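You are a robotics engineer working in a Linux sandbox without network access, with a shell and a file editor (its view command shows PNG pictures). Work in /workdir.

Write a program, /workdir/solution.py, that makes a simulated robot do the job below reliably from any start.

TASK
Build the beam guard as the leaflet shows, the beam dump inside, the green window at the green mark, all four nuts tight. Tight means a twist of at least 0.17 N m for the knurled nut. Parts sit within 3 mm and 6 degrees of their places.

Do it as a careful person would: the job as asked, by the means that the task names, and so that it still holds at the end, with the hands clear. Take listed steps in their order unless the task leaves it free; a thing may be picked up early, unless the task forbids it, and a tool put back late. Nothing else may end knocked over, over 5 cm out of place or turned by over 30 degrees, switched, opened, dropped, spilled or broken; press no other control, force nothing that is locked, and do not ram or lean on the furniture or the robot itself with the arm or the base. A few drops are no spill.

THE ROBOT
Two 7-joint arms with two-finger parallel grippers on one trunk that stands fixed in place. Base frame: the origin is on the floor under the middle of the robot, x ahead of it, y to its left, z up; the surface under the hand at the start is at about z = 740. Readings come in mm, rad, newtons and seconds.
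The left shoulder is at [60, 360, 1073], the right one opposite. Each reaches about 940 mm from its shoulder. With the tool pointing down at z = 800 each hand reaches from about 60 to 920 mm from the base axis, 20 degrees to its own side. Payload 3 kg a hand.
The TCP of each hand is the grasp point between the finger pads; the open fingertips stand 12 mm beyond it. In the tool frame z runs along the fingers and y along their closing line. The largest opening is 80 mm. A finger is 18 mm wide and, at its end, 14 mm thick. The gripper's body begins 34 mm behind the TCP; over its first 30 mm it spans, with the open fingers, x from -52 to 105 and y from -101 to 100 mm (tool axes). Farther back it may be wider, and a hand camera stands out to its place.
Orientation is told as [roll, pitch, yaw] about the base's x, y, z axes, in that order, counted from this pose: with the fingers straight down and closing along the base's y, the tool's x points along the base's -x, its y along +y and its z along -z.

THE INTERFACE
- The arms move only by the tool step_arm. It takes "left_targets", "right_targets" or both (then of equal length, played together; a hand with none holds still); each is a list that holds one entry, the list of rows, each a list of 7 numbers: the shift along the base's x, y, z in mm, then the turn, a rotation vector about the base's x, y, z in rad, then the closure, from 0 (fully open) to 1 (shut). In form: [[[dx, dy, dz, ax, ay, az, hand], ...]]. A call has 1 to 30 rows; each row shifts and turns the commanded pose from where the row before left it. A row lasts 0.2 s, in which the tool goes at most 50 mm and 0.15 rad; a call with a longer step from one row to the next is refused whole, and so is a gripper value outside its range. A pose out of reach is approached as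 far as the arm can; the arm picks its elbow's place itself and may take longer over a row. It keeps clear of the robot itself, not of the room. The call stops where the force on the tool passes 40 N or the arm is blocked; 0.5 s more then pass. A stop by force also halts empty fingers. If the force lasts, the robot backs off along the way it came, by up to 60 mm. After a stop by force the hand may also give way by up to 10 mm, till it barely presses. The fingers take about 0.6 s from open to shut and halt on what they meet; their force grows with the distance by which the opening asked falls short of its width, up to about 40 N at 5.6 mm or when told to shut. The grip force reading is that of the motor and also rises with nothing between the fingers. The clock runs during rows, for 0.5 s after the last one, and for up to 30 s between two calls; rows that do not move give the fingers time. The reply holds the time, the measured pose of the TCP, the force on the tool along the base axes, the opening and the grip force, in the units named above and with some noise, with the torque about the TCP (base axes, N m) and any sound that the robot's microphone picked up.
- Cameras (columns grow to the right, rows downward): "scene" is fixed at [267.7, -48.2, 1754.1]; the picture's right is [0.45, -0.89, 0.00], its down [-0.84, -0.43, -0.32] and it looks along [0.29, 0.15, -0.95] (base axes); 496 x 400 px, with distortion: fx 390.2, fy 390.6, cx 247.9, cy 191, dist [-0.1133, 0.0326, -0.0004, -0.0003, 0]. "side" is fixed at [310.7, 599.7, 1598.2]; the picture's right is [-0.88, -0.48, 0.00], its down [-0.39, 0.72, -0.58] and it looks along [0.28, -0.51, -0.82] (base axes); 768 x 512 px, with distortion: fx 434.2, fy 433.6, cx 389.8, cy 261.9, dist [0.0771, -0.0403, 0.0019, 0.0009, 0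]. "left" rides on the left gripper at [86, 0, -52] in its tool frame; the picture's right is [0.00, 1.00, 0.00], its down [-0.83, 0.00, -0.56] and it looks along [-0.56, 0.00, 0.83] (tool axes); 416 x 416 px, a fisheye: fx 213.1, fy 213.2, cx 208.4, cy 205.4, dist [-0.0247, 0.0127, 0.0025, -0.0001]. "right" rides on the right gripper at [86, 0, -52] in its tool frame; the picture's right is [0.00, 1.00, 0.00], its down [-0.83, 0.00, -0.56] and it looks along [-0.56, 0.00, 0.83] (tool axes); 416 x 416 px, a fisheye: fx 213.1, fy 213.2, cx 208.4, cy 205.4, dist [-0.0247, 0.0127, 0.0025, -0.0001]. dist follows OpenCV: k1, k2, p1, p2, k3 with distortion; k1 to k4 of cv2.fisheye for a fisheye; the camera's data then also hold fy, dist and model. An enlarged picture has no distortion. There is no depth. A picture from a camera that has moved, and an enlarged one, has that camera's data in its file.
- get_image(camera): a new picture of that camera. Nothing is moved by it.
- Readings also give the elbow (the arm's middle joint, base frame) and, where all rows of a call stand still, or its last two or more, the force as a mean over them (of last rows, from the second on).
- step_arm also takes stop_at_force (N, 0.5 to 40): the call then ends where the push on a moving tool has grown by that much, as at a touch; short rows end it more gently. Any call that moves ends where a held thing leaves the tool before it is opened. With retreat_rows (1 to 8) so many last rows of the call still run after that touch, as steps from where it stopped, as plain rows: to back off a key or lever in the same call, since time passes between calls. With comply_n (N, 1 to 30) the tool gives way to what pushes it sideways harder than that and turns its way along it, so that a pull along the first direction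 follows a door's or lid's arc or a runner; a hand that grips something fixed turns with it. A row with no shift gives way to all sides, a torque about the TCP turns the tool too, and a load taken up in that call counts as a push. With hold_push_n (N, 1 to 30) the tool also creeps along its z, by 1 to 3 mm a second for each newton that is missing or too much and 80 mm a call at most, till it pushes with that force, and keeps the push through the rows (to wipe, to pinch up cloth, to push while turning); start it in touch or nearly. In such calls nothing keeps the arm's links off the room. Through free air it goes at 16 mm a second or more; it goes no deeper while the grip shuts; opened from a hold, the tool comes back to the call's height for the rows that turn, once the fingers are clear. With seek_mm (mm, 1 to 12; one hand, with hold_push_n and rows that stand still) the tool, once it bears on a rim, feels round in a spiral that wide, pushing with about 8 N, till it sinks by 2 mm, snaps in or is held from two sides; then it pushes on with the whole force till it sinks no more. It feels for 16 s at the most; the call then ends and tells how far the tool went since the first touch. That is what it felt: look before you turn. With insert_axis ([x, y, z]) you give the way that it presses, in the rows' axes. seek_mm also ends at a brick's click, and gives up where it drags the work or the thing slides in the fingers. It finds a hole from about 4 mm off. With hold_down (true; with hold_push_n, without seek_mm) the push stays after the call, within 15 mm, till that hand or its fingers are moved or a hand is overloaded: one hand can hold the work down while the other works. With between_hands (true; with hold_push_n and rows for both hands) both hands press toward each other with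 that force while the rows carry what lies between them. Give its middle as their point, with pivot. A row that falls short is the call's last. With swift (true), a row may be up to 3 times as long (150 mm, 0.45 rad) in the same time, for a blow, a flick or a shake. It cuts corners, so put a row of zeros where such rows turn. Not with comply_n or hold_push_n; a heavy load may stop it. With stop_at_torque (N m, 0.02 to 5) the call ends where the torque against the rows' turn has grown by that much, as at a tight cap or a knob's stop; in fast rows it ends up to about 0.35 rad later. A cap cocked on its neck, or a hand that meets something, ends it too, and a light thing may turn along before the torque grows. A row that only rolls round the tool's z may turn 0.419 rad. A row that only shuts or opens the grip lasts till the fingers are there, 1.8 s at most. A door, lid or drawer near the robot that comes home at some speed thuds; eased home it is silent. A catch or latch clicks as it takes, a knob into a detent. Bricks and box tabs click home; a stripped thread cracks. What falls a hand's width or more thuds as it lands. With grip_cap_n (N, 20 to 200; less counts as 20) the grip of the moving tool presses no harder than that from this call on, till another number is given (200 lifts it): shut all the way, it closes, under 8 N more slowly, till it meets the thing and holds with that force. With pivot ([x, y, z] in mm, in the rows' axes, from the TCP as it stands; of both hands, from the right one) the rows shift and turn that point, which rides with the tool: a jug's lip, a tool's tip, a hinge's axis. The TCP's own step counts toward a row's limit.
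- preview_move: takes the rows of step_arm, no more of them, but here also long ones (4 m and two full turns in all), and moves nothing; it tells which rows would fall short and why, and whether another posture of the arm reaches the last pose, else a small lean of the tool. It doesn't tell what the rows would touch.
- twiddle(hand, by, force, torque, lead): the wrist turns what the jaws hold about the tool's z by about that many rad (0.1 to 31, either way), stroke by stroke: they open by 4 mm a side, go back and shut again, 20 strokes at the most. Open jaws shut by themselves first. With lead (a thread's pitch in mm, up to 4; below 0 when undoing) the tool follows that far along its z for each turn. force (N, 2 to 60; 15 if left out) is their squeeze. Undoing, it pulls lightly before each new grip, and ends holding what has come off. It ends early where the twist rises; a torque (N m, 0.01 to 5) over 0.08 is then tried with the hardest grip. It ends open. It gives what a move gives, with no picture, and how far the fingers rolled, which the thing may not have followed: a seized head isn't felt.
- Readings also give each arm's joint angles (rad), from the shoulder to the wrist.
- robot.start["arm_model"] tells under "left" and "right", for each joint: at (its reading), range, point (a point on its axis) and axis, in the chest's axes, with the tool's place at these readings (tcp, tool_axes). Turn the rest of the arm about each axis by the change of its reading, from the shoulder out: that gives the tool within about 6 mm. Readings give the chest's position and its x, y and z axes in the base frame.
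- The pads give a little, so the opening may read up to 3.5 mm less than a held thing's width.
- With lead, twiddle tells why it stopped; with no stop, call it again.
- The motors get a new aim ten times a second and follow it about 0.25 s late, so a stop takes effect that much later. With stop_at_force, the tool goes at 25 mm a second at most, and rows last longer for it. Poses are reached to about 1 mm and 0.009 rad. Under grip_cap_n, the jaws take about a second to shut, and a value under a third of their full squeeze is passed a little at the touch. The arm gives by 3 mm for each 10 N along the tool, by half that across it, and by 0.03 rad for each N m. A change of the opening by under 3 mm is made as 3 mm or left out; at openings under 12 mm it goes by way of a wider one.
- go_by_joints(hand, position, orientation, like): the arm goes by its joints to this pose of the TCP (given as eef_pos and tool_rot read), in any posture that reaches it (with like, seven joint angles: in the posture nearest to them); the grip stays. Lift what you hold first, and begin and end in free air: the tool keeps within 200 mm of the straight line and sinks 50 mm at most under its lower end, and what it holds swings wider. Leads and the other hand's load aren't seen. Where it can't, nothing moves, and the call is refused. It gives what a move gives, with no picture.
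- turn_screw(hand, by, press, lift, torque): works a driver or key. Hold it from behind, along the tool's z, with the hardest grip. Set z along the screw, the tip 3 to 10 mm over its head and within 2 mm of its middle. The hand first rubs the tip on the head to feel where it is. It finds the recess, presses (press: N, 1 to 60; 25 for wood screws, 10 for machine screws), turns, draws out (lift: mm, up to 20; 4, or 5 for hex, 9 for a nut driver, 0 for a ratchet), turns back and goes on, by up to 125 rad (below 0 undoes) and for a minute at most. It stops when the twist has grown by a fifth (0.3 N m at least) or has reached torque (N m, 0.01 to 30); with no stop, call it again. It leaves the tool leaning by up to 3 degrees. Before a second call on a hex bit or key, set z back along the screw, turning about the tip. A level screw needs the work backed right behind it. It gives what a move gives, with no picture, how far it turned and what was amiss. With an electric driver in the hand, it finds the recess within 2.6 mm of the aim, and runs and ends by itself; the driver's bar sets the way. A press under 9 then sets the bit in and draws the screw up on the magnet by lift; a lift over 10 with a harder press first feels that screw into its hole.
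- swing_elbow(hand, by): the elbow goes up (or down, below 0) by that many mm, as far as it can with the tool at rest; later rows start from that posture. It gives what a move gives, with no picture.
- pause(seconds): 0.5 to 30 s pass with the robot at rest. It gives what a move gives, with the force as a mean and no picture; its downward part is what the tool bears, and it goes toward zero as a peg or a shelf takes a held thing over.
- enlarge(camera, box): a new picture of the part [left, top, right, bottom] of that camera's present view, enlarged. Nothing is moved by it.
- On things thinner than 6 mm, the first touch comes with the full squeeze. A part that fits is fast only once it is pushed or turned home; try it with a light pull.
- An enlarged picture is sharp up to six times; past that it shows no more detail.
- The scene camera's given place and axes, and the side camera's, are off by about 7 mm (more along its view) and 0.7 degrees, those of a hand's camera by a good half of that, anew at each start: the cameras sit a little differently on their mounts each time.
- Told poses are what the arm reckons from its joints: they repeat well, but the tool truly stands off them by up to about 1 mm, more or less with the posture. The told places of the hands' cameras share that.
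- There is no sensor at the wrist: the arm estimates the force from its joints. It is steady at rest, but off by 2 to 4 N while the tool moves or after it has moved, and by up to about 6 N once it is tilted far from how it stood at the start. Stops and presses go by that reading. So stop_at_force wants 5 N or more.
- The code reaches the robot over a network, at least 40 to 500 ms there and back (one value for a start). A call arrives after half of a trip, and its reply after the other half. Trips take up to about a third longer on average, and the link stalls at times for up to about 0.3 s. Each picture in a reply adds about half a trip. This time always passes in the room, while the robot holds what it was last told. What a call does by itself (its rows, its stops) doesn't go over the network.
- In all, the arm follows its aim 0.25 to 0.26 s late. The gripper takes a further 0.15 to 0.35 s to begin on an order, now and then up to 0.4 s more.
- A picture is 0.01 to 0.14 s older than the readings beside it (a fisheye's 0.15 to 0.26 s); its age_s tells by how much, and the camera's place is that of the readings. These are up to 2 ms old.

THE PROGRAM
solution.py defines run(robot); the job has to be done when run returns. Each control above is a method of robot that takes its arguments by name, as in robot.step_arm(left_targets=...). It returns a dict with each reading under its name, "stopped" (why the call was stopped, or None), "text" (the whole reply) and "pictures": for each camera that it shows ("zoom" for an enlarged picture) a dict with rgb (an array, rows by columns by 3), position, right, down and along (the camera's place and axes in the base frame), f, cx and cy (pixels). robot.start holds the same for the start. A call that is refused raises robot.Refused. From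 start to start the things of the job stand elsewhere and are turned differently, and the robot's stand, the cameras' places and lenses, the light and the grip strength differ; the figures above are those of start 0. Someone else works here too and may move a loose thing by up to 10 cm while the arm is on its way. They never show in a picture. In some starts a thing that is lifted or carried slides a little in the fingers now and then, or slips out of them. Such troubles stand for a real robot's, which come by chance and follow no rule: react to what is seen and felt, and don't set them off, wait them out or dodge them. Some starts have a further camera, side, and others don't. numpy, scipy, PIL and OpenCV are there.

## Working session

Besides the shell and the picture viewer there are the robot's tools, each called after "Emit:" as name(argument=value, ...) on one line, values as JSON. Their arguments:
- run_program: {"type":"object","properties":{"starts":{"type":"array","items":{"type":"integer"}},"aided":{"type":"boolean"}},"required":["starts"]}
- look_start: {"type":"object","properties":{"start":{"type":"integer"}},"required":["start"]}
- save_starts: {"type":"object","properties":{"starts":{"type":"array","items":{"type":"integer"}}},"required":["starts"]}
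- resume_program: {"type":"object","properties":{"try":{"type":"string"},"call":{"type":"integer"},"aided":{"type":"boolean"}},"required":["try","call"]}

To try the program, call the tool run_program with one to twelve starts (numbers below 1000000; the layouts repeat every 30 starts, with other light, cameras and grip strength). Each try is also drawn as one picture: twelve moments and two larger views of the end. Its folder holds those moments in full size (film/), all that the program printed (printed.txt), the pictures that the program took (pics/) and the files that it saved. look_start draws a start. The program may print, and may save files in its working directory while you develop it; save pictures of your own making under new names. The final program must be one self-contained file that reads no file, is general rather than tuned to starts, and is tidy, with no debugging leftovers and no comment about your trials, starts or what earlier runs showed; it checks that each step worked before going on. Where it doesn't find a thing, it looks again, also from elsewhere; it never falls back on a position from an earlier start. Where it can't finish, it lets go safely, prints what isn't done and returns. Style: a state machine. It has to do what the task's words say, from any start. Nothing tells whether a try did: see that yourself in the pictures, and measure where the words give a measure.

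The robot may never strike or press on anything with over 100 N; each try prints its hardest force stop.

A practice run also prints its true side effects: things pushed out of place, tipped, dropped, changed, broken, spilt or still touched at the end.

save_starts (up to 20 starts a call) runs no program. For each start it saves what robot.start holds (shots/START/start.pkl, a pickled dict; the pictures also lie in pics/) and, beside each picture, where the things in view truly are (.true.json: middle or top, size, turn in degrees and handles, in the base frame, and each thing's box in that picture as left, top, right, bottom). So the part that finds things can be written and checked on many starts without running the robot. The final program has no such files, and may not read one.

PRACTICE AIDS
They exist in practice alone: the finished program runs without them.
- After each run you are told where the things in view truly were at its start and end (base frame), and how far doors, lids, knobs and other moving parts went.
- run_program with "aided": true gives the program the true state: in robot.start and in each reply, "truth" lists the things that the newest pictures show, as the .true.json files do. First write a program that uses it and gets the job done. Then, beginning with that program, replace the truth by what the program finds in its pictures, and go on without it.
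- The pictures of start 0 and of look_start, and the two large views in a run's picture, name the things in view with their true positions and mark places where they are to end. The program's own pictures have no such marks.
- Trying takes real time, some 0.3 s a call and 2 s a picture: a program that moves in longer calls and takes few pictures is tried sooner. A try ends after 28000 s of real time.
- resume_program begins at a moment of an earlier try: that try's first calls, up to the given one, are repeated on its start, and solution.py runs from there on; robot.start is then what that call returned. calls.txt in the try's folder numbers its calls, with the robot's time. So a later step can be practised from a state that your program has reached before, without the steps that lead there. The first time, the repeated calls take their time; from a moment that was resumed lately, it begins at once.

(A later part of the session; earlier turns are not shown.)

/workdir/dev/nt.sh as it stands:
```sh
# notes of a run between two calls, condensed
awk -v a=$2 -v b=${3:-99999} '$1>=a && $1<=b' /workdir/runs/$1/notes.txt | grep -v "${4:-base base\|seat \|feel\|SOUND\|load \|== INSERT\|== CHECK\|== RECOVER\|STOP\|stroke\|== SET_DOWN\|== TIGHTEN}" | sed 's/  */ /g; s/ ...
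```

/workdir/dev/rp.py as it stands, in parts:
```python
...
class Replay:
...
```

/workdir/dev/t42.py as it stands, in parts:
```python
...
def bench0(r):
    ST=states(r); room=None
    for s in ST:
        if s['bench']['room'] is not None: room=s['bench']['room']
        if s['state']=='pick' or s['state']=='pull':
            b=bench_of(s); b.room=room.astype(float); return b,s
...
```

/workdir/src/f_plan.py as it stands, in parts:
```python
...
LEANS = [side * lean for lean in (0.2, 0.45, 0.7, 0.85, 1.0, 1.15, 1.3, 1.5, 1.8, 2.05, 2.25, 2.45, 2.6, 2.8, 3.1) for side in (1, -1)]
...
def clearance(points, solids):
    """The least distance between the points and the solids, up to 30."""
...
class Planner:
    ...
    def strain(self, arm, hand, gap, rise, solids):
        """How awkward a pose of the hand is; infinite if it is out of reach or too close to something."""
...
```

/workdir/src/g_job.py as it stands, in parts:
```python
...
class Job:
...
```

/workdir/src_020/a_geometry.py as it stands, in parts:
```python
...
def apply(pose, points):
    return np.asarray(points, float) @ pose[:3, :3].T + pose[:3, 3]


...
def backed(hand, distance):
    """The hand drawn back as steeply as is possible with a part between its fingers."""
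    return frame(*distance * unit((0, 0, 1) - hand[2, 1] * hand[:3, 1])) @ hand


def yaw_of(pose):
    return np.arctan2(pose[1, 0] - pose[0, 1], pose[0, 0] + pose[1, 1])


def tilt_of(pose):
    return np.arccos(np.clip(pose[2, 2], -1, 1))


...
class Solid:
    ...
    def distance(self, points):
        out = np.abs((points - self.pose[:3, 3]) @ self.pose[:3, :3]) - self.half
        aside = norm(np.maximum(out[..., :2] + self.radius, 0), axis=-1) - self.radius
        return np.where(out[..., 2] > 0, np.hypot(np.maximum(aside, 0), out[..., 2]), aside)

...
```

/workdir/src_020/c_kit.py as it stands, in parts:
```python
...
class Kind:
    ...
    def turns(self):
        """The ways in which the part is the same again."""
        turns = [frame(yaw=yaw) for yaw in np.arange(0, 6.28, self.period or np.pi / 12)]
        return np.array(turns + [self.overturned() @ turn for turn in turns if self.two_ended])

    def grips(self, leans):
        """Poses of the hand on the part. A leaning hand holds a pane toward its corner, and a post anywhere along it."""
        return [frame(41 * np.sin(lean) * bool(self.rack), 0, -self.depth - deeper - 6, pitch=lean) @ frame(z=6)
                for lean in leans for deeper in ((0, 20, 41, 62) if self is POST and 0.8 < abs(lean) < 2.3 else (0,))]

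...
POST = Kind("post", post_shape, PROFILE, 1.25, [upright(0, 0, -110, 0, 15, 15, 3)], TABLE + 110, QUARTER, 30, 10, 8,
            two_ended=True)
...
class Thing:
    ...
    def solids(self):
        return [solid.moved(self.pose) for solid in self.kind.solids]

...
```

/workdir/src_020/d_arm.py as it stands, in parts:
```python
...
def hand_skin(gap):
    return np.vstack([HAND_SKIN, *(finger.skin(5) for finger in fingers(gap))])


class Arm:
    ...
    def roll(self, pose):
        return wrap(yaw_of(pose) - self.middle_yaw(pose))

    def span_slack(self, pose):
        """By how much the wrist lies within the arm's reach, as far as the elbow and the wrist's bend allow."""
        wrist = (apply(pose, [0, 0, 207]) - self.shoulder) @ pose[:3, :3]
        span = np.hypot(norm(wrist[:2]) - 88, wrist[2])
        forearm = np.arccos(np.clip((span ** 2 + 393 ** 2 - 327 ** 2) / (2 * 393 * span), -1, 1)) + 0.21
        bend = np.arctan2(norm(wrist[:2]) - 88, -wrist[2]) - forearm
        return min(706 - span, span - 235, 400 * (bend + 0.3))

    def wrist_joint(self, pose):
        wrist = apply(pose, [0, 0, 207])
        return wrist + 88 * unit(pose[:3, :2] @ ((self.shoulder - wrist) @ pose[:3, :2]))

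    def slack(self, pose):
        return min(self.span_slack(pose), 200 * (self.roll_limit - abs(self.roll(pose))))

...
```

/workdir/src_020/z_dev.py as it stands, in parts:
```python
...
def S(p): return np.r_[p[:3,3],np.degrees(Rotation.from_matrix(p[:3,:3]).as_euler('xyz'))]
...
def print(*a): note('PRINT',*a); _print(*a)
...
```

Emit:
run_program(starts=[79,82,85,87,88,89,76,67,92,71,75,77])

```text
start 79: the program ran to its end; ended at 1707 s after 961 calls; force stops 0; side effects: none; picture: runs/022_start79/film.png
truly, at the start (base frame, mm): guard base middle [565.0, -48.0, 809.0], turned -92.0 degrees; beam dump middle [723.0, 74.0, 758.0], turned -125.0 degrees; guard panel middle [688.0, -235.0, 798.0], turned -90.0 degrees; guard panel middle [562.0, -235.0, 798.0], turned -90.0 degrees; guard panel middle [646.0, -235.0, 798.0], turned -90.0 degrees; laser window middle [604.0, -235.0, 798.0], turned -90.0 degrees; slotted post middle [363.0, -383.0, 795.0], turned 115.0 degrees; slotted post middle [531.0, -338.0, 795.0], turned -106.0 degrees; slotted post middle [501.0, -421.0, 795.0], turned -85.0 degrees; slotted post middle [711.0, 244.0, 795.0], turned -89.0 degrees; guard roof middle [485.0, 179.0, 755.0], turned 94.0 degrees; knurled nut middle [334.0, 22.0, 747.0], turned -179.0 degrees; knurled nut middle [416.0, 54.0, 747.0], turned 21.0 degrees; knurled nut middle [346.0, -175.0, 747.0], turned 16.0 degrees; knurled nut middle [502.0, -201.0, 747.0], turned -3.0 degrees; scrap tray middle [617.0, 350.0, 752.0], turned -90.0 degrees
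truly, at the end (base frame, mm): guard base middle [565.0, -48.0, 809.0], turned -91.0 degrees; beam dump middle [565.0, -48.0, 766.0], turned 144.0 degrees; guard panel middle [567.0, 14.0, 806.0], turned 179.0 degrees; guard panel middle [563.0, -110.0, 806.0], turned 179.0 degrees; guard panel middle [628.0, -50.0, 806.0], turned -92.0 degrees; laser window middle [503.0, -47.0, 806.0], turned -92.0 degrees; slotted post middle [629.0, 13.0, 804.0], turned 180.0 degrees; slotted post middle [502.0, -109.0, 804.0], turned 179.0 degrees; slotted post middle [626.0, -111.0, 804.0], turned 179.0 degrees; slotted post middle [505.0, 15.0, 804.0], turned -91.0 degrees; guard roof middle [565.0, -49.0, 874.0], turned 179.0 degrees; knurled nut middle [504.0, 15.0, 871.0], turned 19.0 degrees; knurled nut middle [628.0, 13.0, 871.0], turned -154.0 degrees; knurled nut middle [502.0, -109.0, 871.0], turned -14.0 degrees; knurled nut middle [626.0, -111.0, 871.0], turned -29.0 degrees; spacer sleeve middle [390.0, -630.0, 761.0], turned -90.0 degrees
The beam dump stops 5 mm over its place.
The beam dump stops 5 mm over its place.
The beam dump stops 5 mm over its place.
The roof is not where it was seen.
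The beam guard is built and its nuts are tight.

start 82: the program ran to its end; ended at 1479 s after 992 calls; force stops 0; side effects: none; picture: runs/022_start82/film.png
truly, at the start (base frame, mm): guard base middle [516.0, 0.0, 809.0], turned -83.0 degrees; beam dump middle [516.0, 235.0, 758.0], turned 151.0 degrees; guard panel middle [592.0, -225.0, 798.0], turned -81.0 degrees; guard panel middle [468.0, -244.0, 798.0], turned -81.0 degrees; guard panel middle [551.0, -231.0, 798.0], turned -81.0 degrees; laser window middle [509.0, -238.0, 798.0], turned -81.0 degrees; slotted post middle [311.0, -109.0, 795.0], turned -36.0 degrees; slotted post middle [331.0, -303.0, 795.0], turned 31.0 degrees; slotted post middle [653.0, -71.0, 795.0], turned 138.0 degrees; slotted post middle [616.0, 338.0, 795.0], turned 139.0 degrees; guard roof middle [339.0, 223.0, 755.0], turned -11.0 degrees; knurled nut middle [301.0, 34.0, 747.0], turned 13.0 degrees; knurled nut middle [372.0, 45.0, 755.0], turned -85.0 degrees; knurled nut middle [376.0, 4.0, 755.0], turned -85.0 degrees; knurled nut middle [386.0, -128.0, 747.0], turned -107.0 degrees; guard leaflet middle [789.0, 102.0, 873.0], turned -90.0 degrees
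truly, at the end (base frame, mm): guard base middle [515.0, -1.0, 809.0], turned -84.0 degrees; beam dump middle [515.0, -1.0, 766.0], turned -127.0 degrees; guard panel middle [522.0, -62.0, 806.0], turned -174.0 degrees; guard panel middle [576.0, 6.0, 806.0], turned -84.0 degrees; guard panel middle [509.0, 61.0, 806.0], turned -174.0 degrees; laser window middle [453.0, -8.0, 806.0], turned -84.0 degrees; slotted post middle [569.0, 68.0, 804.0], turned -83.0 degrees; slotted post middle [460.0, -69.0, 804.0], turned 97.0 degrees; slotted post middle [583.0, -56.0, 804.0], turned 6.0 degrees; slotted post middle [446.0, 54.0, 804.0], turned 97.0 degrees; guard roof middle [515.0, 0.0, 874.0], turned -84.0 degrees; knurled nut middle [446.0, 54.0, 871.0], turned -102.0 degrees; knurled nut middle [569.0, 68.0, 871.0], turned 152.0 degrees; knurled nut middle [583.0, -55.0, 871.0], turned -18.0 degrees; knurled nut middle [460.0, -69.0, 871.0], turned -98.0 degrees; clamp bar middle [386.0, -650.0, 761.0], turned -90.0 degrees
The nut stops 11 mm over its place.
The nut stops 8 mm over its place.
The beam guard is built and its nuts are tight.

start 85: the program ran to its end; ended at 1224 s after 629 calls; force stops 0; side effects: none; picture: runs/022_start85/film.png
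truly, at the start (base frame, mm): guard base middle [560.0, -35.0, 809.0], turned -100.0 degrees; beam dump middle [718.0, 54.0, 758.0], turned 33.0 degrees; guard panel middle [691.0, -240.0, 798.0], turned -88.0 degrees; guard panel middle [565.0, -244.0, 798.0], turned -88.0 degrees; guard panel middle [649.0, -241.0, 798.0], turned -88.0 degrees; laser window middle [607.0, -242.0, 798.0], turned -88.0 degrees; slotted post middle [695.0, -57.0, 795.0], turned 169.0 degrees; slotted post middle [498.0, -319.0, 795.0], turned 14.0 degrees; slotted post middle [421.0, -314.0, 795.0], turned -140.0 degrees; slotted post middle [466.0, 181.0, 795.0], turned -151.0 degrees; guard roof middle [604.0, 218.0, 755.0], turned 78.0 degrees; knurled nut middle [391.0, 142.0, 747.0], turned -133.0 degrees; knurled nut middle [365.0, 85.0, 747.0], turned 161.0 degrees; knurled nut middle [333.0, -6.0, 747.0], turned 152.0 degrees; knurled nut middle [444.0, -220.0, 747.0], turned 59.0 degrees; scrap tray middle [617.0, 400.0, 752.0], turned -90.0 degrees
truly, at the end (base frame, mm): guard base middle [560.0, -35.0, 809.0], turned -100.0 degrees; beam dump middle [560.0, -35.0, 766.0], turned -52.0 degrees; guard panel middle [691.0, -240.0, 798.0], turned -88.0 degrees; guard panel middle [565.0, -244.0, 798.0], turned -88.0 degrees; guard panel middle [649.0, -241.0, 798.0], turned -88.0 degrees; laser window middle [607.0, -242.0, 798.0], turned -88.0 degrees; slotted post middle [742.0, -23.0, 755.0], turned -101.0 degrees; slotted post middle [610.0, -106.0, 804.0], turned -10.0 degrees; slotted post middle [510.0, 37.0, 804.0], turned 170.0 degrees; slotted post middle [488.0, -85.0, 804.0], turned -10.0 degrees; guard roof middle [604.0, 218.0, 755.0], turned 78.0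 degrees; knurled nut middle [391.0, 142.0, 747.0], turned -133.0 degrees; knurled nut middle [365.0, 85.0, 747.0], turned 161.0 degrees; knurled nut middle [333.0, -6.0, 747.0], turned 152.0 degrees; knurled nut middle [444.0, -220.0, 747.0], turned 59.0 degrees; spacer sleeve middle [390.0, -580.0, 761.0], turned -90.0 degrees
SET_DOWN: the post has slipped out
PLAN: no post is to be had
The post is not where it was seen.
PLAN: no post is to be had
PLAN: no post is to be had
PLAN: no post is to be had
PLAN: no post is to be had
PLAN: no post is to be had
PLAN: no post is to be had
Not done: post not fitted, blue panel not fitted, blue panel not fitted, blue panel not fitted, green window not fitted, roof not fitted, nut not fitted, nut not fitted, nut not fitted, nut not fitted

start 87: the program ran to its end; ended at 1757 s after 924 calls; force stops 0; side effects: none; picture: runs/022_start87/film.png
truly, at the start (base frame, mm): guard base middle [557.0, 20.0, 809.0], turned -90.0 degrees; beam dump middle [709.0, 58.0, 758.0], turned -59.0 degrees; guard panel middle [658.0, -230.0, 798.0], turned -100.0 degrees; guard panel middle [533.0, -209.0, 798.0], turned -100.0 degrees; guard panel middle [616.0, -223.0, 798.0], turned -100.0 degrees; laser window middle [575.0, -216.0, 798.0], turned -100.0 degrees; slotted post middle [441.0, -307.0, 795.0], turned -127.0 degrees; slotted post middle [345.0, -91.0, 795.0], turned 58.0 degrees; slotted post middle [393.0, -170.0, 795.0], turned 11.0 degrees; slotted post middle [692.0, 184.0, 795.0], turned 145.0 degrees; guard roof middle [521.0, 264.0, 755.0], turned -9.0 degrees; knurled nut middle [364.0, 185.0, 747.0], turned -65.0 degrees; knurled nut middle [450.0, 137.0, 747.0], turned -2.0 degrees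; knurled nut middle [353.0, 47.0, 747.0], turned 39.0 degrees; knurled nut middle [441.0, -109.0, 747.0], turned 65.0 degrees; end stop middle [567.0, -380.0, 767.0], turned 0.0 degrees
truly, at the end (base frame, mm): guard base middle [557.0, 21.0, 809.0], turned -90.0 degrees; beam dump middle [556.0, 20.0, 766.0], turned -89.0 degrees; guard panel middle [557.0, 83.0, 806.0], turned 180.0 degrees; guard panel middle [556.0, -41.0, 806.0], turned -180.0 degrees; guard panel middle [619.0, 20.0, 806.0], turned -90.0 degrees; laser window middle [495.0, 22.0, 806.0], turned -90.0 degrees; slotted post middle [618.0, -41.0, 804.0], turned -180.0 degrees; slotted post middle [619.0, 82.0, 804.0], turned 90.0 degrees; slotted post middle [495.0, -41.0, 804.0], turned 90.0 degrees; slotted post middle [495.0, 83.0, 804.0], turned -89.0 degrees; guard roof middle [556.0, 20.0, 874.0], turned -90.0 degrees; knurled nut middle [495.0, 83.0, 871.0], turned 157.0 degrees; knurled nut middle [618.0, -41.0, 871.0], turned 128.0 degrees; knurled nut middle [494.0, -41.0, 871.0], turned -64.0 degrees; knurled nut middle [619.0, 83.0, 871.0], turned 62.0 degrees; spacer sleeve middle [390.0, -570.0, 761.0], turned -90.0 degrees
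The beam guard is built and its nuts are tight.

start 88: the program ran to its end; ended at 1745 s after 990 calls; force stops 0; side effects: none; picture: runs/022_start88/film.png
truly, at the start (base frame, mm): guard base middle [549.0, -42.0, 809.0], turned 86.0 degrees; beam dump middle [543.0, 95.0, 758.0], turned -89.0 degrees; guard panel middle [650.0, -233.0, 798.0], turned -84.0 degrees; guard panel middle [525.0, -246.0, 798.0], turned -84.0 degrees; guard panel middle [609.0, -237.0, 798.0], turned -84.0 degrees; laser window middle [567.0, -241.0, 798.0], turned -84.0 degrees; slotted post middle [415.0, -271.0, 795.0], turned 76.0 degrees; slotted post middle [356.0, -283.0, 795.0], turned -98.0 degrees; slotted post middle [399.0, -362.0, 795.0], turned 48.0 degrees; slotted post middle [621.0, 265.0, 795.0], turned 141.0 degrees; guard roof middle [494.0, 219.0, 755.0], turned -178.0 degrees; knurled nut middle [286.0, 131.0, 747.0], turned 169.0 degrees; knurled nut middle [309.0, -34.0, 747.0], turned 58.0 degrees; knurled nut middle [408.0, -69.0, 755.0], turned -88.0 degrees; knurled nut middle [342.0, -140.0, 747.0], turned 65.0 degrees; guard leaflet middle [761.0, 87.0, 873.0], turned -90.0 degrees
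truly, at the end (base frame, mm): guard base middle [548.0, -42.0, 809.0], turned 86.0 degrees; beam dump middle [549.0, -43.0, 766.0], turned -93.0 degrees; guard panel middle [544.0, -103.0, 806.0], turned -5.0 degrees; guard panel middle [553.0, 19.0, 806.0], turned -4.0 degrees; guard panel middle [487.0, -37.0, 806.0], turned -94.0 degrees; laser window middle [611.0, -46.0, 806.0], turned -95.0 degrees; slotted post middle [615.0, 15.0, 804.0], turned -4.0 degrees; slotted post middle [482.0, -99.0, 804.0], turned 85.0 degrees; slotted post middle [606.0, -109.0, 804.0], turned -4.0 degrees; slotted post middle [492.0, 24.0, 804.0], turned -4.0 degrees; guard roof middle [549.0, -41.0, 874.0], turned 86.0 degrees; knurled nut middle [605.0, -109.0, 871.0], turned -53.0 degrees; knurled nut middle [482.0, -99.0, 871.0], turned 96.0 degrees; knurled nut middle [615.0, 15.0, 871.0], turned 140.0 degrees; knurled nut middle [491.0, 25.0, 871.0], turned 76.0 degrees; spacer sleeve middle [340.0, -580.0, 761.0], turned -90.0 degrees
The nut stops 9 mm over its place.
The nut stops 8 mm over its place.
The nut stops 9 mm over its place.
The nut stops 8 mm over its place.
The nut stops 10 mm over its place.
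The nut stops 8 mm over its place.
The beam guard is built and its nuts are tight.

start 89: the program ran to its end; ended at 1833 s after 1252 calls; force stops 0; side effects: none; picture: runs/022_start89/film.png
truly, at the start (base frame, mm): guard base middle [611.0, -95.0, 809.0], turned -99.0 degrees; beam dump middle [667.0, 69.0, 758.0], turned 105.0 degrees; guard panel middle [703.0, -315.0, 798.0], turned -94.0 degrees; guard panel middle [577.0, -306.0, 798.0], turned -94.0 degrees; guard panel middle [661.0, -312.0, 798.0], turned -94.0 degrees; laser window middle [619.0, -309.0, 798.0], turned -94.0 degrees; slotted post middle [444.0, -289.0, 795.0], turned -172.0 degrees; slotted post middle [618.0, -419.0, 795.0], turned -30.0 degrees; slotted post middle [449.0, -370.0, 795.0], turned -142.0 degrees; slotted post middle [701.0, 130.0, 795.0], turned 56.0 degrees; guard roof middle [524.0, 126.0, 755.0], turned -1.0 degrees; knurled nut middle [394.0, 74.0, 747.0], turned -168.0 degrees; knurled nut middle [458.0, -83.0, 755.0], turned -113.0 degrees; knurled nut middle [391.0, -79.0, 747.0], turned 175.0 degrees; knurled nut middle [473.0, -238.0, 747.0], turned 136.0 degrees; end stop middle [617.0, -480.0, 767.0], turned 0.0 degrees
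truly, at the end (base frame, mm): guard base middle [613.0, -94.0, 809.0], turned -100.0 degrees; beam dump middle [613.0, -95.0, 766.0], turned -159.0 degrees; guard panel middle [626.0, -33.0, 806.0], turned 170.0 degrees; guard panel middle [604.0, -155.0, 806.0], turned 171.0 degrees; guard panel middle [675.0, -104.0, 806.0], turned -100.0 degrees; laser window middle [553.0, -85.0, 806.0], turned -100.0 degrees; slotted post middle [685.0, -43.0, 804.0], turned 81.0 degrees; slotted post middle [542.0, -145.0, 804.0], turned -99.0 degrees; slotted post middle [664.0, -165.0, 804.0], turned 80.0 degrees; slotted post middle [563.0, -23.0, 804.0], turned 82.0 degrees; guard roof middle [614.0, -94.0, 874.0], turned -99.0 degrees; knurled nut middle [542.0, -145.0, 871.0], turned 49.0 degrees; knurled nut middle [685.0, -43.0, 871.0], turned -38.0 degrees; knurled nut middle [563.0, -23.0, 871.0], turned 91.0 degrees; knurled nut middle [664.0, -166.0, 871.0], turned 135.0 degrees; spacer sleeve middle [440.0, -630.0, 761.0], turned -90.0 degrees
The nut stops 9 mm over its place.
The beam guard is built and its nuts are tight.

start 76: the program ran to its end; ended at 1562 s after 976 calls; force stops 0; side effects: none; picture: runs/022_start76/film.png
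truly, at the start (base frame, mm): guard base middle [550.0, -156.0, 809.0], turned 86.0 degrees; beam dump middle [638.0, -5.0, 758.0], turned -134.0 degrees; guard panel middle [704.0, -344.0, 798.0], turned -92.0 degrees; guard panel middle [578.0, -339.0, 798.0], turned -92.0 degrees; guard panel middle [662.0, -343.0, 798.0], turned -92.0 degrees; laser window middle [620.0, -341.0, 798.0], turned -92.0 degrees; slotted post middle [441.0, -321.0, 795.0], turned -22.0 degrees; slotted post middle [372.0, -375.0, 795.0], turned -150.0 degrees; slotted post middle [498.0, -309.0, 795.0], turned -84.0 degrees; slotted post middle [538.0, -18.0, 795.0], turned -59.0 degrees; guard roof middle [433.0, 139.0, 755.0], turned -46.0 degrees; knurled nut middle [409.0, -33.0, 755.0], turned -91.0 degrees; knurled nut middle [356.0, -177.0, 747.0], turned 105.0 degrees; knurled nut middle [418.0, -239.0, 747.0], turned -71.0 degrees; knurled nut middle [362.0, -324.0, 747.0], turned 99.0 degrees; end stop middle [567.0, -530.0, 767.0], turned 0.0 degrees
truly, at the end (base frame, mm): guard base middle [550.0, -157.0, 809.0], turned 85.0 degrees; beam dump middle [550.0, -157.0, 766.0], turned 161.0 degrees; guard panel middle [488.0, -152.0, 806.0], turned 86.0 degrees; guard panel middle [545.0, -219.0, 806.0], turned 176.0 degrees; guard panel middle [556.0, -95.0, 806.0], turned 175.0 degrees; laser window middle [612.0, -160.0, 806.0], turned -94.0 degrees; slotted post middle [493.0, -90.0, 804.0], turned 176.0 degrees; slotted post middle [484.0, -214.0, 804.0], turned -95.0 degrees; slotted post middle [607.0, -224.0, 804.0], turned 174.0 degrees; slotted post middle [617.0, -100.0, 804.0], turned -95.0 degrees; guard roof middle [550.0, -157.0, 874.0], turned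 175.0 degrees; knurled nut middle [607.0, -224.0, 871.0], turned 81.0 degrees; knurled nut middle [493.0, -91.0, 871.0], turned 158.0 degrees; knurled nut middle [483.0, -214.0, 871.0], turned -164.0 degrees; knurled nut middle [617.0, -100.0, 871.0], turned -165.0 degrees; spacer sleeve middle [390.0, -680.0, 761.0], turned -90.0 degrees
The beam guard is built and its nuts are tight.

start 67: the program ran to its end; ended at 2608 s after 1374 calls; force stops 0; side effects: none; picture: runs/022_start67/film.png
truly, at the start (base frame, mm): guard base middle [581.0, -114.0, 809.0], turned -90.0 degrees; beam dump middle [627.0, 50.0, 758.0], turned 37.0 degrees; guard panel middle [610.0, -285.0, 798.0], turned -90.0 degrees; guard panel middle [484.0, -285.0, 798.0], turned -90.0 degrees; guard panel middle [568.0, -285.0, 798.0], turned -90.0 degrees; laser window middle [526.0, -285.0, 798.0], turned -90.0 degrees; slotted post middle [396.0, -303.0, 795.0], turned 173.0 degrees; slotted post middle [431.0, -6.0, 795.0], turned 41.0 degrees; slotted post middle [454.0, -401.0, 795.0], turned 44.0 degrees; slotted post middle [556.0, 18.0, 795.0], turned -114.0 degrees; guard roof middle [439.0, 165.0, 755.0], turned -70.0 degrees; knurled nut middle [288.0, 12.0, 747.0], turned -32.0 degrees; knurled nut middle [309.0, -46.0, 747.0], turned 165.0 degrees; knurled nut middle [370.0, -240.0, 756.0], turned 177.0 degrees; knurled nut middle [443.0, -105.0, 747.0], turned -92.0 degrees; end stop middle [517.0, -480.0, 767.0], turned 0.0 degrees
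truly, at the end (base frame, mm): guard base middle [581.0, -114.0, 809.0], turned -90.0 degrees; beam dump middle [581.0, -114.0, 766.0], turned 37.0 degrees; guard panel middle [582.0, -51.0, 806.0], turned 180.0 degrees; guard panel middle [644.0, -114.0, 806.0], turned -90.0 degrees; guard panel middle [581.0, -175.0, 806.0], turned 180.0 degrees; laser window middle [519.0, -114.0, 806.0], turned -90.0 degrees; slotted post middle [519.0, -175.0, 804.0], turned -180.0 degrees; slotted post middle [519.0, -52.0, 804.0], turned 89.0 degrees; slotted post middle [643.0, -176.0, 804.0], turned -1.0 degrees; slotted post middle [643.0, -52.0, 804.0], turned 1.0 degrees; guard roof middle [581.0, -113.0, 874.0], turned -90.0 degrees; knurled nut middle [519.0, -176.0, 871.0], turned -154.0 degrees; knurled nut middle [519.0, -52.0, 871.0], turned 158.0 degrees; knurled nut middle [643.0, -52.0, 871.0], turned -110.0 degrees; knurled nut middle [643.0, -176.0, 871.0], turned -51.0 degrees; vee block middle [463.0, -569.0, 762.0], turned 0.0 degrees
The nut stops 8 mm over its place.
The nut stops 9 mm over its place.
The nut is not where it was seen.
PLAN: no nut is to be had
The beam guard is built and its nuts are tight.

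start 92: the program ran to its end; ended at 1608 s after 1070 calls; force stops 0; side effects: none; picture: runs/022_start92/film.png
truly, at the start (base frame, mm): guard base middle [546.0, 67.0, 809.0], turned -86.0 degrees; beam dump middle [596.0, 378.0, 758.0], turned 13.0 degrees; guard panel middle [617.0, -178.0, 798.0], turned -93.0 degrees; guard panel middle [491.0, -172.0, 798.0], turned -93.0 degrees; guard panel middle [575.0, -176.0, 798.0], turned -93.0 degrees; laser window middle [533.0, -174.0, 798.0], turned -93.0 degrees; slotted post middle [340.0, 47.0, 795.0], turned -19.0 degrees; slotted post middle [430.0, -171.0, 795.0], turned -29.0 degrees; slotted post middle [380.0, -51.0, 795.0], turned -3.0 degrees; slotted post middle [663.0, 276.0, 795.0], turned -102.0 degrees; guard roof middle [446.0, 297.0, 755.0], turned 91.0 degrees; knurled nut middle [426.0, 160.0, 751.0], turned -168.0 degrees; knurled nut middle [412.0, 91.0, 755.0], turned -90.0 degrees; knurled nut middle [412.0, 49.0, 755.0], turned -90.0 degrees; knurled nut middle [412.0, 7.0, 755.0], turned -90.0 degrees; panel rack middle [554.0, -175.0, 753.0], turned -93.0 degrees
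truly, at the end (base frame, mm): guard base middle [546.0, 66.0, 809.0], turned -86.0 degrees; beam dump middle [546.0, 67.0, 766.0], turned -134.0 degrees; guard panel middle [543.0, 128.0, 806.0], turned -176.0 degrees; guard panel middle [551.0, 5.0, 806.0], turned -177.0 degrees; guard panel middle [609.0, 70.0, 806.0], turned -86.0 degrees; laser window middle [484.0, 63.0, 806.0], turned -86.0 degrees; slotted post middle [488.0, 1.0, 804.0], turned -176.0 degrees; slotted post middle [612.0, 8.0, 804.0], turned -88.0 degrees; slotted post middle [604.0, 132.0, 804.0], turned -86.0 degrees; slotted post middle [480.0, 124.0, 804.0], turned -176.0 degrees; guard roof middle [546.0, 66.0, 874.0], turned -176.0 degrees; knurled nut middle [612.0, 8.0, 871.0], turned -103.0 degrees; knurled nut middle [604.0, 132.0, 871.0], turned -180.0 degrees; knurled nut middle [480.0, 124.0, 871.0], turned 68.0 degrees; knurled nut middle [488.0, 0.0, 871.0], turned 150.0 degrees; clamp bar middle [436.0, -600.0, 761.0], turned -90.0 degrees
The beam guard is built and its nuts are tight.

start 71: the program ran to its end; ended at 1697 s after 965 calls; force stops 0; side effects: none; picture: runs/022_start71/film.png
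truly, at the start (base frame, mm): guard base middle [546.0, -30.0, 809.0], turned 38.0 degrees; beam dump middle [533.0, 265.0, 758.0], turned -99.0 degrees; guard panel middle [614.0, -237.0, 798.0], turned -88.0 degrees; guard panel middle [488.0, -241.0, 798.0], turned -88.0 degrees; guard panel middle [572.0, -238.0, 798.0], turned -88.0 degrees; laser window middle [530.0, -240.0, 798.0], turned -88.0 degrees; slotted post middle [385.0, -316.0, 795.0], turned 103.0 degrees; slotted post middle [413.0, -243.0, 795.0], turned 155.0 degrees; slotted post middle [278.0, -108.0, 795.0], turned -126.0 degrees; slotted post middle [536.0, 165.0, 795.0], turned -10.0 degrees; guard roof middle [370.0, 224.0, 755.0], turned 73.0 degrees; knurled nut middle [285.0, -21.0, 747.0], turned -161.0 degrees; knurled nut middle [390.0, 11.0, 755.0], turned -31.0 degrees; knurled nut middle [402.0, -57.0, 752.0], turned 91.0 degrees; knurled nut middle [342.0, -191.0, 747.0], turned -104.0 degrees; guard leaflet middle [810.0, 34.0, 873.0], turned -92.0 degrees
truly, at the end (base frame, mm): guard base middle [545.0, -30.0, 809.0], turned 39.0 degrees; beam dump middle [545.0, -31.0, 766.0], turned -132.0 degrees; guard panel middle [497.0, -69.0, 806.0], turned -51.0 degrees; guard panel middle [594.0, 7.0, 806.0], turned 129.0 degrees; guard panel middle [508.0, 19.0, 806.0], turned -141.0 degrees; laser window middle [585.0, -78.0, 806.0], turned -141.0 degrees; slotted post middle [633.0, -40.0, 804.0], turned -51.0 degrees; slotted post middle [536.0, -117.0, 804.0], turned 128.0 degrees; slotted post middle [555.0, 57.0, 804.0], turned -142.0 degrees; slotted post middle [458.0, -20.0, 804.0], turned -52.0 degrees; guard roof middle [546.0, -31.0, 874.0], turned 38.0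 degrees; knurled nut middle [555.0, 57.0, 871.0], turned 163.0 degrees; knurled nut middle [632.0, -40.0, 871.0], turned 111.0 degrees; knurled nut middle [535.0, -117.0, 871.0], turned 126.0 degrees; knurled nut middle [458.0, -20.0, 871.0], turned 151.0 degrees; spacer sleeve middle [340.0, -580.0, 761.0], turned -90.0 degrees
The nut is not where it was seen.
The beam guard is built and its nuts are tight.

start 75: the program ran to its end; ended at 1564 s after 717 calls; force stops 0; side effects: none; picture: runs/022_start75/film.png
truly, at the start (base frame, mm): guard base middle [601.0, -57.0, 809.0], turned -90.0 degrees; beam dump middle [714.0, 128.0, 758.0], turned -81.0 degrees; guard panel middle [707.0, -244.0, 798.0], turned -92.0 degrees; guard panel middle [581.0, -240.0, 798.0], turned -92.0 degrees; guard panel middle [665.0, -243.0, 798.0], turned -92.0 degrees; laser window middle [623.0, -241.0, 798.0], turned -92.0 degrees; slotted post middle [651.0, 107.0, 795.0], turned 106.0 degrees; slotted post middle [617.0, -356.0, 795.0], turned 58.0 degrees; slotted post middle [889.0, -201.0, 795.0], turned 123.0 degrees; slotted post middle [654.0, 230.0, 795.0], turned 29.0 degrees; guard roof middle [491.0, 211.0, 755.0], turned -42.0 degrees; knurled nut middle [434.0, 40.0, 755.0], turned -167.0 degrees; knurled nut middle [381.0, 3.0, 747.0], turned 59.0 degrees; knurled nut middle [396.0, -61.0, 747.0], turned 180.0 degrees; knurled nut middle [490.0, -175.0, 747.0], turned 175.0 degrees; panel rack middle [644.0, -242.0, 753.0], turned -92.0 degrees
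truly, at the end (base frame, mm): guard base middle [601.0, -57.0, 809.0], turned -90.0 degrees; beam dump middle [601.0, -58.0, 766.0], turned -65.0 degrees; guard panel middle [707.0, -244.0, 798.0], turned -92.0 degrees; guard panel middle [581.0, -240.0, 798.0], turned -92.0 degrees; guard panel middle [665.0, -243.0, 798.0], turned -92.0 degrees; laser window middle [623.0, -241.0, 798.0], turned -92.0 degrees; slotted post middle [663.0, 5.0, 804.0], turned -180.0 degrees; slotted post middle [539.0, -119.0, 804.0], turned 0.0 degrees; slotted post middle [889.0, -201.0, 795.0], turned 123.0 degrees; slotted post middle [538.0, 4.0, 804.0], turned 0.0 degrees; guard roof middle [491.0, 211.0, 755.0], turned -42.0 degrees; knurled nut middle [434.0, 40.0, 755.0], turned -167.0 degrees; knurled nut middle [381.0, 3.0, 747.0], turned 59.0 degrees; knurled nut middle [396.0, -61.0, 747.0], turned 180.0 degrees; knurled nut middle [410.0, -181.0, 747.0], turned -20.0 degrees; spacer sleeve middle [440.0, -580.0, 761.0], turned -90.0 degrees
PLAN: no post is to be had
PLAN: no post is to be had
PLAN: no post is to be had
PLAN: no post is to be had
PLAN: no post is to be had
PLAN: no post is to be had
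PLAN: no post is to be had
Not done: post not fitted, blue panel not fitted, blue panel not fitted, blue panel not fitted, green window not fitted, roof not fitted, nut not fitted, nut not fitted, nut not fitted, nut not fitted

start 77: the program ran to its end; ended at 2067 s after 1064 calls; force stops 0; side effects: none; picture: runs/022_start77/film.png
truly, at the start (base frame, mm): guard base middle [546.0, -117.0, 809.0], turned -89.0 degrees; beam dump middle [594.0, 18.0, 758.0], turned -109.0 degrees; guard panel middle [534.0, -301.0, 798.0], turned -79.0 degrees; guard panel middle [410.0, -324.0, 798.0], turned -79.0 degrees; guard panel middle [493.0, -309.0, 798.0], turned -79.0 degrees; laser window middle [452.0, -317.0, 798.0], turned -79.0 degrees; slotted post middle [300.0, -194.0, 795.0], turned -40.0 degrees; slotted post middle [587.0, -428.0, 795.0], turned 22.0 degrees; slotted post middle [660.0, -442.0, 795.0], turned -98.0 degrees; slotted post middle [587.0, 181.0, 795.0], turned 118.0 degrees; guard roof middle [462.0, 80.0, 755.0], turned -90.0 degrees; knurled nut middle [309.0, -54.0, 747.0], turned 163.0 degrees; knurled nut middle [313.0, -126.0, 747.0], turned 77.0 degrees; knurled nut middle [410.0, -158.0, 750.0], turned 55.0 degrees; knurled nut middle [347.0, -284.0, 747.0], turned 24.0 degrees; panel rack middle [472.0, -313.0, 753.0], turned -79.0 degrees
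truly, at the end (base frame, mm): guard base middle [546.0, -117.0, 809.0], turned -89.0 degrees; beam dump middle [546.0, -117.0, 766.0], turned -138.0 degrees; guard panel middle [548.0, -179.0, 806.0], turned -179.0 degrees; guard panel middle [608.0, -116.0, 806.0], turned -88.0 degrees; guard panel middle [546.0, -55.0, 806.0], turned -179.0 degrees; laser window middle [485.0, -119.0, 806.0], turned -89.0 degrees; slotted post middle [486.0, -181.0, 804.0], turned 1.0 degrees; slotted post middle [610.0, -178.0, 804.0], turned -89.0 degrees; slotted post middle [607.0, -54.0, 804.0], turned -89.0 degrees; slotted post middle [483.0, -57.0, 804.0], turned -178.0 degrees; guard roof middle [547.0, -118.0, 874.0], turned 2.0 degrees; knurled nut middle [607.0, -54.0, 871.0], turned 1.0 degrees; knurled nut middle [486.0, -181.0, 871.0], turned 40.0 degrees; knurled nut middle [483.0, -57.0, 871.0], turned 85.0 degrees; knurled nut middle [610.0, -178.0, 871.0], turned -154.0 degrees; vee block middle [463.0, -577.0, 762.0], turned 0.0 degrees
PICK: the fingers met something beside the nut
The post is not where it was seen.
PLAN: no post is to be had
The nut stops 8 mm over its place.
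The nut stops 8 mm over its place.
The nut stops 8 mm over its place.
The beam guard is built and its nuts are tight.
```

```bash
cd /workdir/dev; W=230 sh nt.sh 022_start85 44 520 | grep -v "loose post 0.[89]" | head -40; echo; W=230 sh nt.sh 022_start75 44 400 | grep -v "loose "| head -24
```

```text
44 69 mount right [5.07 -2.4 2.38 0 -0 -0 ] [559 -35 754 -0 -0 -100]
44 69 parts post[694 -57 849 0] post[497 -319 851 0] post[466 181 848 0] post[421 -315 849 0] anel[564 -244 850 0] anel[691 -240 848 0] anel[649 -241 848 0] ndow[608 -242 848 0] roof[603 219 771 0] dump[717 54 775 0] nut[364 85 75
44 69 == PICK post right [694.19 -57.23 849.35 -0 0 -11] -> [330 220 853 0 0 30] strain 2.0
59 124 PRINT SET_DOWN: the post has slipped out
64 134 == SEARCH
85 153 hunt 0.72 0.26 23s
85 153 strays post [742. -23. 754.][-90 0 -12]
85 153 == PICK beam dump left [717.19 54.2 774.69 0 -0 -15 ] -> [559 -35 784 -0 -0 -100] strain 11.0
94 198 loose dump 0.96 [717.07 55.77 775 -0 0 ]
100 208 loose dump 0.95 [717.15 56.01 776 -0 0 ]
121 238 == PICK post left [465.84 181.43 848.29 0 0 -150] -> [487 -83 859 -0 0 -10] strain 4.6
155 291 == PICK post right [497.24 -318.78 850.56 -0 0 14] -> [609 -106 858 -0 0 -10] strain 4.6
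193 352 == PICK post right [420.89 -314.55 849.39 0 0 39] -> [509 37 858 -0 0 -10] strain 5.0
227 402 PRINT PLAN: no post is to be had
231 416 == SURVEY
251 430 parts post[766 -73 850 0] anel[691 -240 849 0] anel[648 -241 850 0] anel[564 -243 850 0] ndow[606 -242 850 0] roof[603 219 771 0] nut[364 85 754 0] nut[332 -6 754 0] nut[391 143 754 0] nut[443 -220 753 0] leaf [839. 570. -
251 430 == PICK post right [765.79 -73.19 850.15 -0 -0 134] -> [430 -300 853 0 0 0] strain 9.1
258 460 PRINT The post is not where it was seen.
258 460 loose post 0.23 [766.9 -74.31 851 0 41 ]
258 460 == SEARCH
279 482 hunt 0.70 0.29 17s
279 482 strays post [744. -23. 753.][90 -8 -13]
279 482 PRINT PLAN: no post is to be had
283 517 == SURVEY
303 532 parts anel[691 -241 848 0] anel[565 -244 848 0] anel[649 -242 848 0] ndow[607 -243 848 0] roof[603 219 770 0] nut[364 85 753 0] nut[332 -7 754 0] nut[391 142 753 0] nut[443 -221 754 0] leaf [839. 570. -1.] [878 34 -1]
303 532 hunt 0.71 0.33 0.39 18s
303 532 strays post [743. -23. 754.][90 -1 -13]
303 532 == SEARCH
326 584 hunt 0.71 0.50 20s
326 584 strays post [742. -23. 755.][90 0 -12]
326 584 PRINT PLAN: no post is to be had
330 620 == SURVEY
350 635 parts anel[691 -240 848 0] anel[564 -244 849 0] anel[649 -242 847 0] ndow[608 -243 848 0] roof[603 219 770 0] nut[332 -6 753 0] nut[364 86 753 0] nut[443 -221 753 0] nut[390 143 755 0] leaf [839. 570. -1.] [878 34 -1]
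350 635 hunt 0.69 0.36 15s
350 635 strays post [742. -23. 753.][-90 -1 -12] [612 -411 777][-80 65 -80]
350 635 == SEARCH
373 686 hunt 0.66 0.64 22s
373 686 strays post
373 686 == SEARCH
395 732 hunt 0.66 15s

44 80 mount right [1.4 2.4 -4.43 0 -0 0] [600 -58 754 -0 -0 -89]
44 80 parts post[651 108 849 0] post[655 230 850 0] post[617 -357 851 0] post[891 -201 849 0] anel[581 -240 849 0] anel[708 -246 849 0] anel[666 -244 848 0] ndow[624 -242 850 0] roof[491 211 770 0] dump[714 129 776 0] nut[490 -176
44 80 == PICK nut right [490.19 -175.52 752.83 -0 -0 30 ] -> [440 -230 757 0 0 180] strain 2.9
71 164 == PICK post left [651.32 107.51 849.39 -0 0 -73] -> [400 -140 853 0 0 0] strain 1.9
101 225 == PICK beam dump left [714.06 129.23 775.88 0 -0 -15 ] -> [600 -58 784 -0 0 0] strain 10.3
137 284 == PICK post left [654.72 230.49 849.71 0 0 29] -> [538 4 858 -0 0 0] strain 4.5
169 340 == PICK post right [617.38 -357.18 850.56 -0 0 57] -> [539 -119 858 -0 0 0] strain 4.6
209 412 == PICK post left [400. -140. 850. 0 0 0] -> [662 4 857 -0 0 0] strain 4.7
248 484 PRINT PLAN: no post is to be had
252 496 == SURVEY
272 516 parts anel[582 -240 850 0] anel[708 -245 849 0] anel[666 -242 849 0] ndow[624 -242 849 0] roof[491 211 771 0] nut[396 -62 754 0] nut[381 2 753 0] nut[442 -231 752 0] nut[435 41 755 0] leaf [888. 564. 0.] [895 69 -5]
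272 516 hunt 0.29 0.34 0.26 17s
272 516 strays post [579. -384. 793.][-84 -53 83] [839 -493 766][-71 52 -66] [668 -399 769][-80 50 -78]
272 516 == SEARCH
295 576 hunt 18s
295 576 strays post
295 576 == SEARCH
317 625 hunt 0.32 0.26 0.30 17s
317 625 strays post
317 625 == SEARCH
339 673 hunt 0.27 0.24 17s
339 673 strays post
339 673 PRINT PLAN: no post is to be had
343 703 == SURVEY
```

```bash
cd /workdir; python3 - <<'E'
import cv2,numpy as np,glob
a=[cv2.imread(f'runs/{r}/film.png')[600:,:640] for r in ('022_start85','022_start75')]
cv2.imwrite('tmp/a.png',np.hstack(a))
E
```

```text
(no output)
```

View /workdir/tmp/a.png

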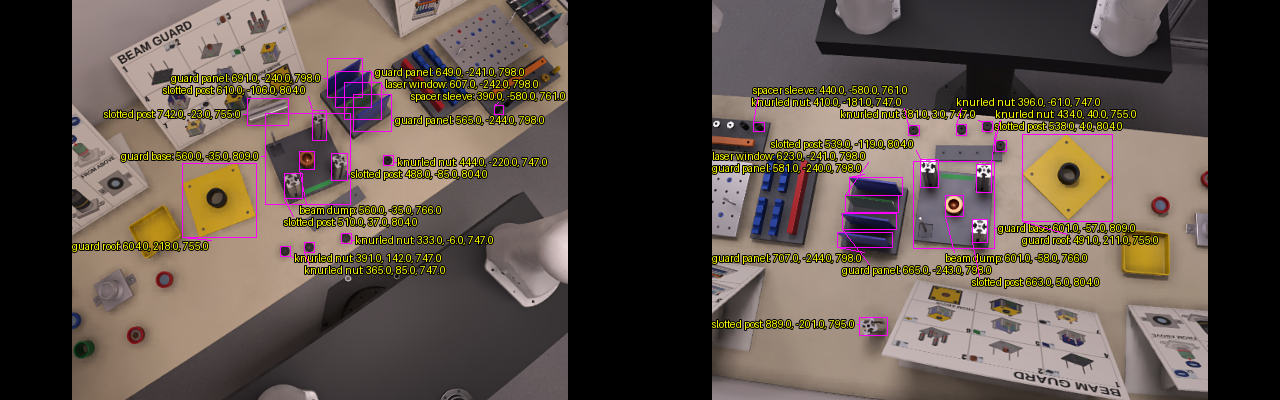

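```bash
cd /workdir/dev; cat > t41.py <<'E'
from st import *
from t42 import bench0
for r in ('020_start45','022_start75'):
  b,s=bench0(r); j=Job(Replay(r,1)); P=Planner(b,j.arms)
  print(r,[S(l.pose)[[0,1,5]].round(1) for l in b.leaflets])
  th=max(b.loose,key=lambda t:t.pose[0,3]); print(S(th.pose))
  sol=b.solids([th]); arm=j.arms[1]
  for lean in [0]+LEANS[:14]:
    for grip in POST.grips([lean]):
      for o in th.pose@POST.turns()[:4]:
        h=o@grip
        if tilt_of(h)>1.2 or arm.slack(h)<-25 or clearance(apply(grip,hand_skin(POST.opening)),POST.solids)<1: continue
        sk=apply(h,hand_skin(POST.opening))
        print(lean,round(np.degrees(yaw_of(o))),'span',round(arm.span_slack(h)),round(arm.span_slack(backed(h,45))),'roll',round(arm.roll(h),2),'clear',round(clearance(sk,sol),1),'leaf',round(clearance(sk,[x for l in b.leaflets for x in l.solids()]),1),'wrist',round(min(float(x.distance(arm.wrist_joint(h))) for x in sol)),round(P.strain(arm,h,POST.opening,45,sol),1))
E
python3 t41.py
```

```text
020_start45 [array([894.8, 567.4,  -0. ]), array([902.7,  71. ,  -4.6])]
[ 890.68 -201.87  848.95   -0.     -0.     33.19]
-0.2 33 span -16 -14 roll -0.37 clear 0.0 leaf 0.0 wrist 154 inf
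0.45 123 span -24 -22 roll 1.07 clear 0.0 leaf 0.0 wrist 126 inf
-0.45 33 span 21 25 roll -0.35 clear 0.0 leaf 0.0 wrist 148 inf
-0.45 -57 span -24 -22 roll -2.07 clear 0.0 leaf 0.0 wrist 126 inf
0.7 123 span -15 -12 roll 1.02 clear 0.0 leaf 0.0 wrist 134 inf
-0.7 33 span 46 52 roll -0.32 clear 0.7 leaf 0.7 wrist 105 inf
-0.7 -57 span -15 -12 roll -2.12 clear 0.0 leaf 0.0 wrist 134 inf
0.85 123 span -13 -8 roll 0.99 clear 0.0 leaf 0.0 wrist 113 inf
0.85 123 span -16 -10 roll 0.99 clear 0.0 leaf 0.0 wrist 98 inf
-0.85 33 span 54 62 roll -0.31 clear 6.1 leaf 6.1 wrist 82 8.8
-0.85 -57 span -13 -8 roll -2.15 clear 0.0 leaf 0.0 wrist 113 inf
-0.85 33 span 49 59 roll -0.31 clear 1.3 leaf 1.3 wrist 64 inf
-0.85 -57 span -16 -10 roll -2.15 clear 0.0 leaf 0.0 wrist 98 inf
1.0 123 span -13 -7 roll 0.97 clear 0.0 leaf 0.0 wrist 93 inf
1.0 123 span -17 -9 roll 0.97 clear 0.0 leaf 0.0 wrist 79 inf
-1.0 33 span 57 67 roll -0.29 clear 12.2 leaf 12.2 wrist 61 inf
-1.0 -57 span -13 -7 roll -2.18 clear 0.0 leaf 0.0 wrist 93 inf
-1.0 33 span 52 63 roll -0.29 clear 7.0 leaf 7.0 wrist 43 inf
-1.0 -57 span -17 -9 roll -2.18 clear 0.0 leaf 0.0 wrist 79 inf
1.15 123 span -15 -7 roll 0.95 clear 0.0 leaf 0.0 wrist 76 inf
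1.15 123 span -19 -10 roll 0.95 clear 0.0 leaf 0.0 wrist 65 inf
1.15 123 span -24 -14 roll 0.95 clear 0.0 leaf 0.0 wrist 58 inf
-1.15 33 span 31 32 roll -0.28 clear 17.9 leaf 17.9 wrist 50 inf
-1.15 -57 span -15 -7 roll -2.19 clear 0.0 leaf 0.0 wrist 76 inf
-1.15 33 span 33 31 roll -0.28 clear 6.3 leaf 12.8 wrist 34 inf
-1.15 -57 span -19 -10 roll -2.19 clear 0.0 leaf 0.0 wrist 65 inf
-1.15 33 span 36 31 roll -0.28 clear 0.0 leaf 6.6 wrist 18 inf
-1.15 -57 span -24 -14 roll -2.19 clear 0.0 leaf 0.0 wrist 58 inf
022_start75 [array([888.3, 563.6,   0.1]), array([894.8,  69.2,  -4.8])]
[ 891.06 -201.18  849.13   -0.     -0.     33.05]
-0.2 33 span -16 -15 roll -0.38 clear 0.0 leaf 0.0 wrist 146 inf
0.45 123 span -24 -22 roll 1.07 clear 0.0 leaf 0.0 wrist 117 inf
-0.45 33 span 21 25 roll -0.35 clear 0.0 leaf 0.0 wrist 146 inf
-0.45 -57 span -24 -22 roll -2.07 clear 0.0 leaf 0.0 wrist 117 inf
0.7 123 span -16 -12 roll 1.01 clear 0.0 leaf 0.0 wrist 126 inf
-0.7 33 span 45 52 roll -0.33 clear 0.0 leaf 0.0 wrist 103 inf
-0.7 -57 span -16 -12 roll -2.13 clear 0.0 leaf 0.0 wrist 126 inf
0.85 123 span -14 -9 roll 0.99 clear 0.0 leaf 0.0 wrist 113 inf
0.85 123 span -17 -11 roll 0.99 clear 0.0 leaf 0.0 wrist 98 inf
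-0.85 33 span 53 62 roll -0.31 clear 0.0 leaf 0.0 wrist 80 inf
-0.85 -57 span -14 -9 roll -2.15 clear 0.0 leaf 0.0 wrist 113 inf
-0.85 33 span 49 58 roll -0.31 clear 0.0 leaf 0.0 wrist 62 inf
-0.85 -57 span -17 -11 roll -2.15 clear 0.0 leaf 0.0 wrist 98 inf
1.0 123 span -14 -8 roll 0.96 clear 0.0 leaf 0.0 wrist 93 inf
1.0 123 span -17 -10 roll 0.96 clear 0.0 leaf 0.0 wrist 80 inf
-1.0 33 span 57 67 roll -0.3 clear 3.5 leaf 3.5 wrist 61 inf
-1.0 -57 span -14 -8 roll -2.18 clear 0.0 leaf 0.0 wrist 93 inf
-1.0 33 span 51 63 roll -0.3 clear 0.0 leaf 0.0 wrist 43 inf
-1.0 -57 span -17 -10 roll -2.18 clear 0.0 leaf 0.0 wrist 80 inf
1.15 123 span -16 -8 roll 0.94 clear 0.0 leaf 0.0 wrist 76 inf
1.15 123 span -20 -11 roll 0.94 clear 0.0 leaf 0.0 wrist 66 inf
1.15 123 span -25 -15 roll 0.94 clear 0.0 leaf 0.0 wrist 59 inf
-1.15 33 span 30 31 roll -0.29 clear 9.4 leaf 9.4 wrist 50 inf
-1.15 -57 span -16 -8 roll -2.2 clear 0.0 leaf 0.0 wrist 76 inf
-1.15 33 span 32 30 roll -0.29 clear 4.0 leaf 4.0 wrist 34 inf
-1.15 -57 span -20 -11 roll -2.2 clear 0.0 leaf 0.0 wrist 66 inf
-1.15 33 span 35 30 roll -0.29 clear 0.0 leaf 0.0 wrist 18 inf
-1.15 -57 span -25 -15 roll -2.2 clear 0.0 leaf 0.0 wrist 59 inf
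```

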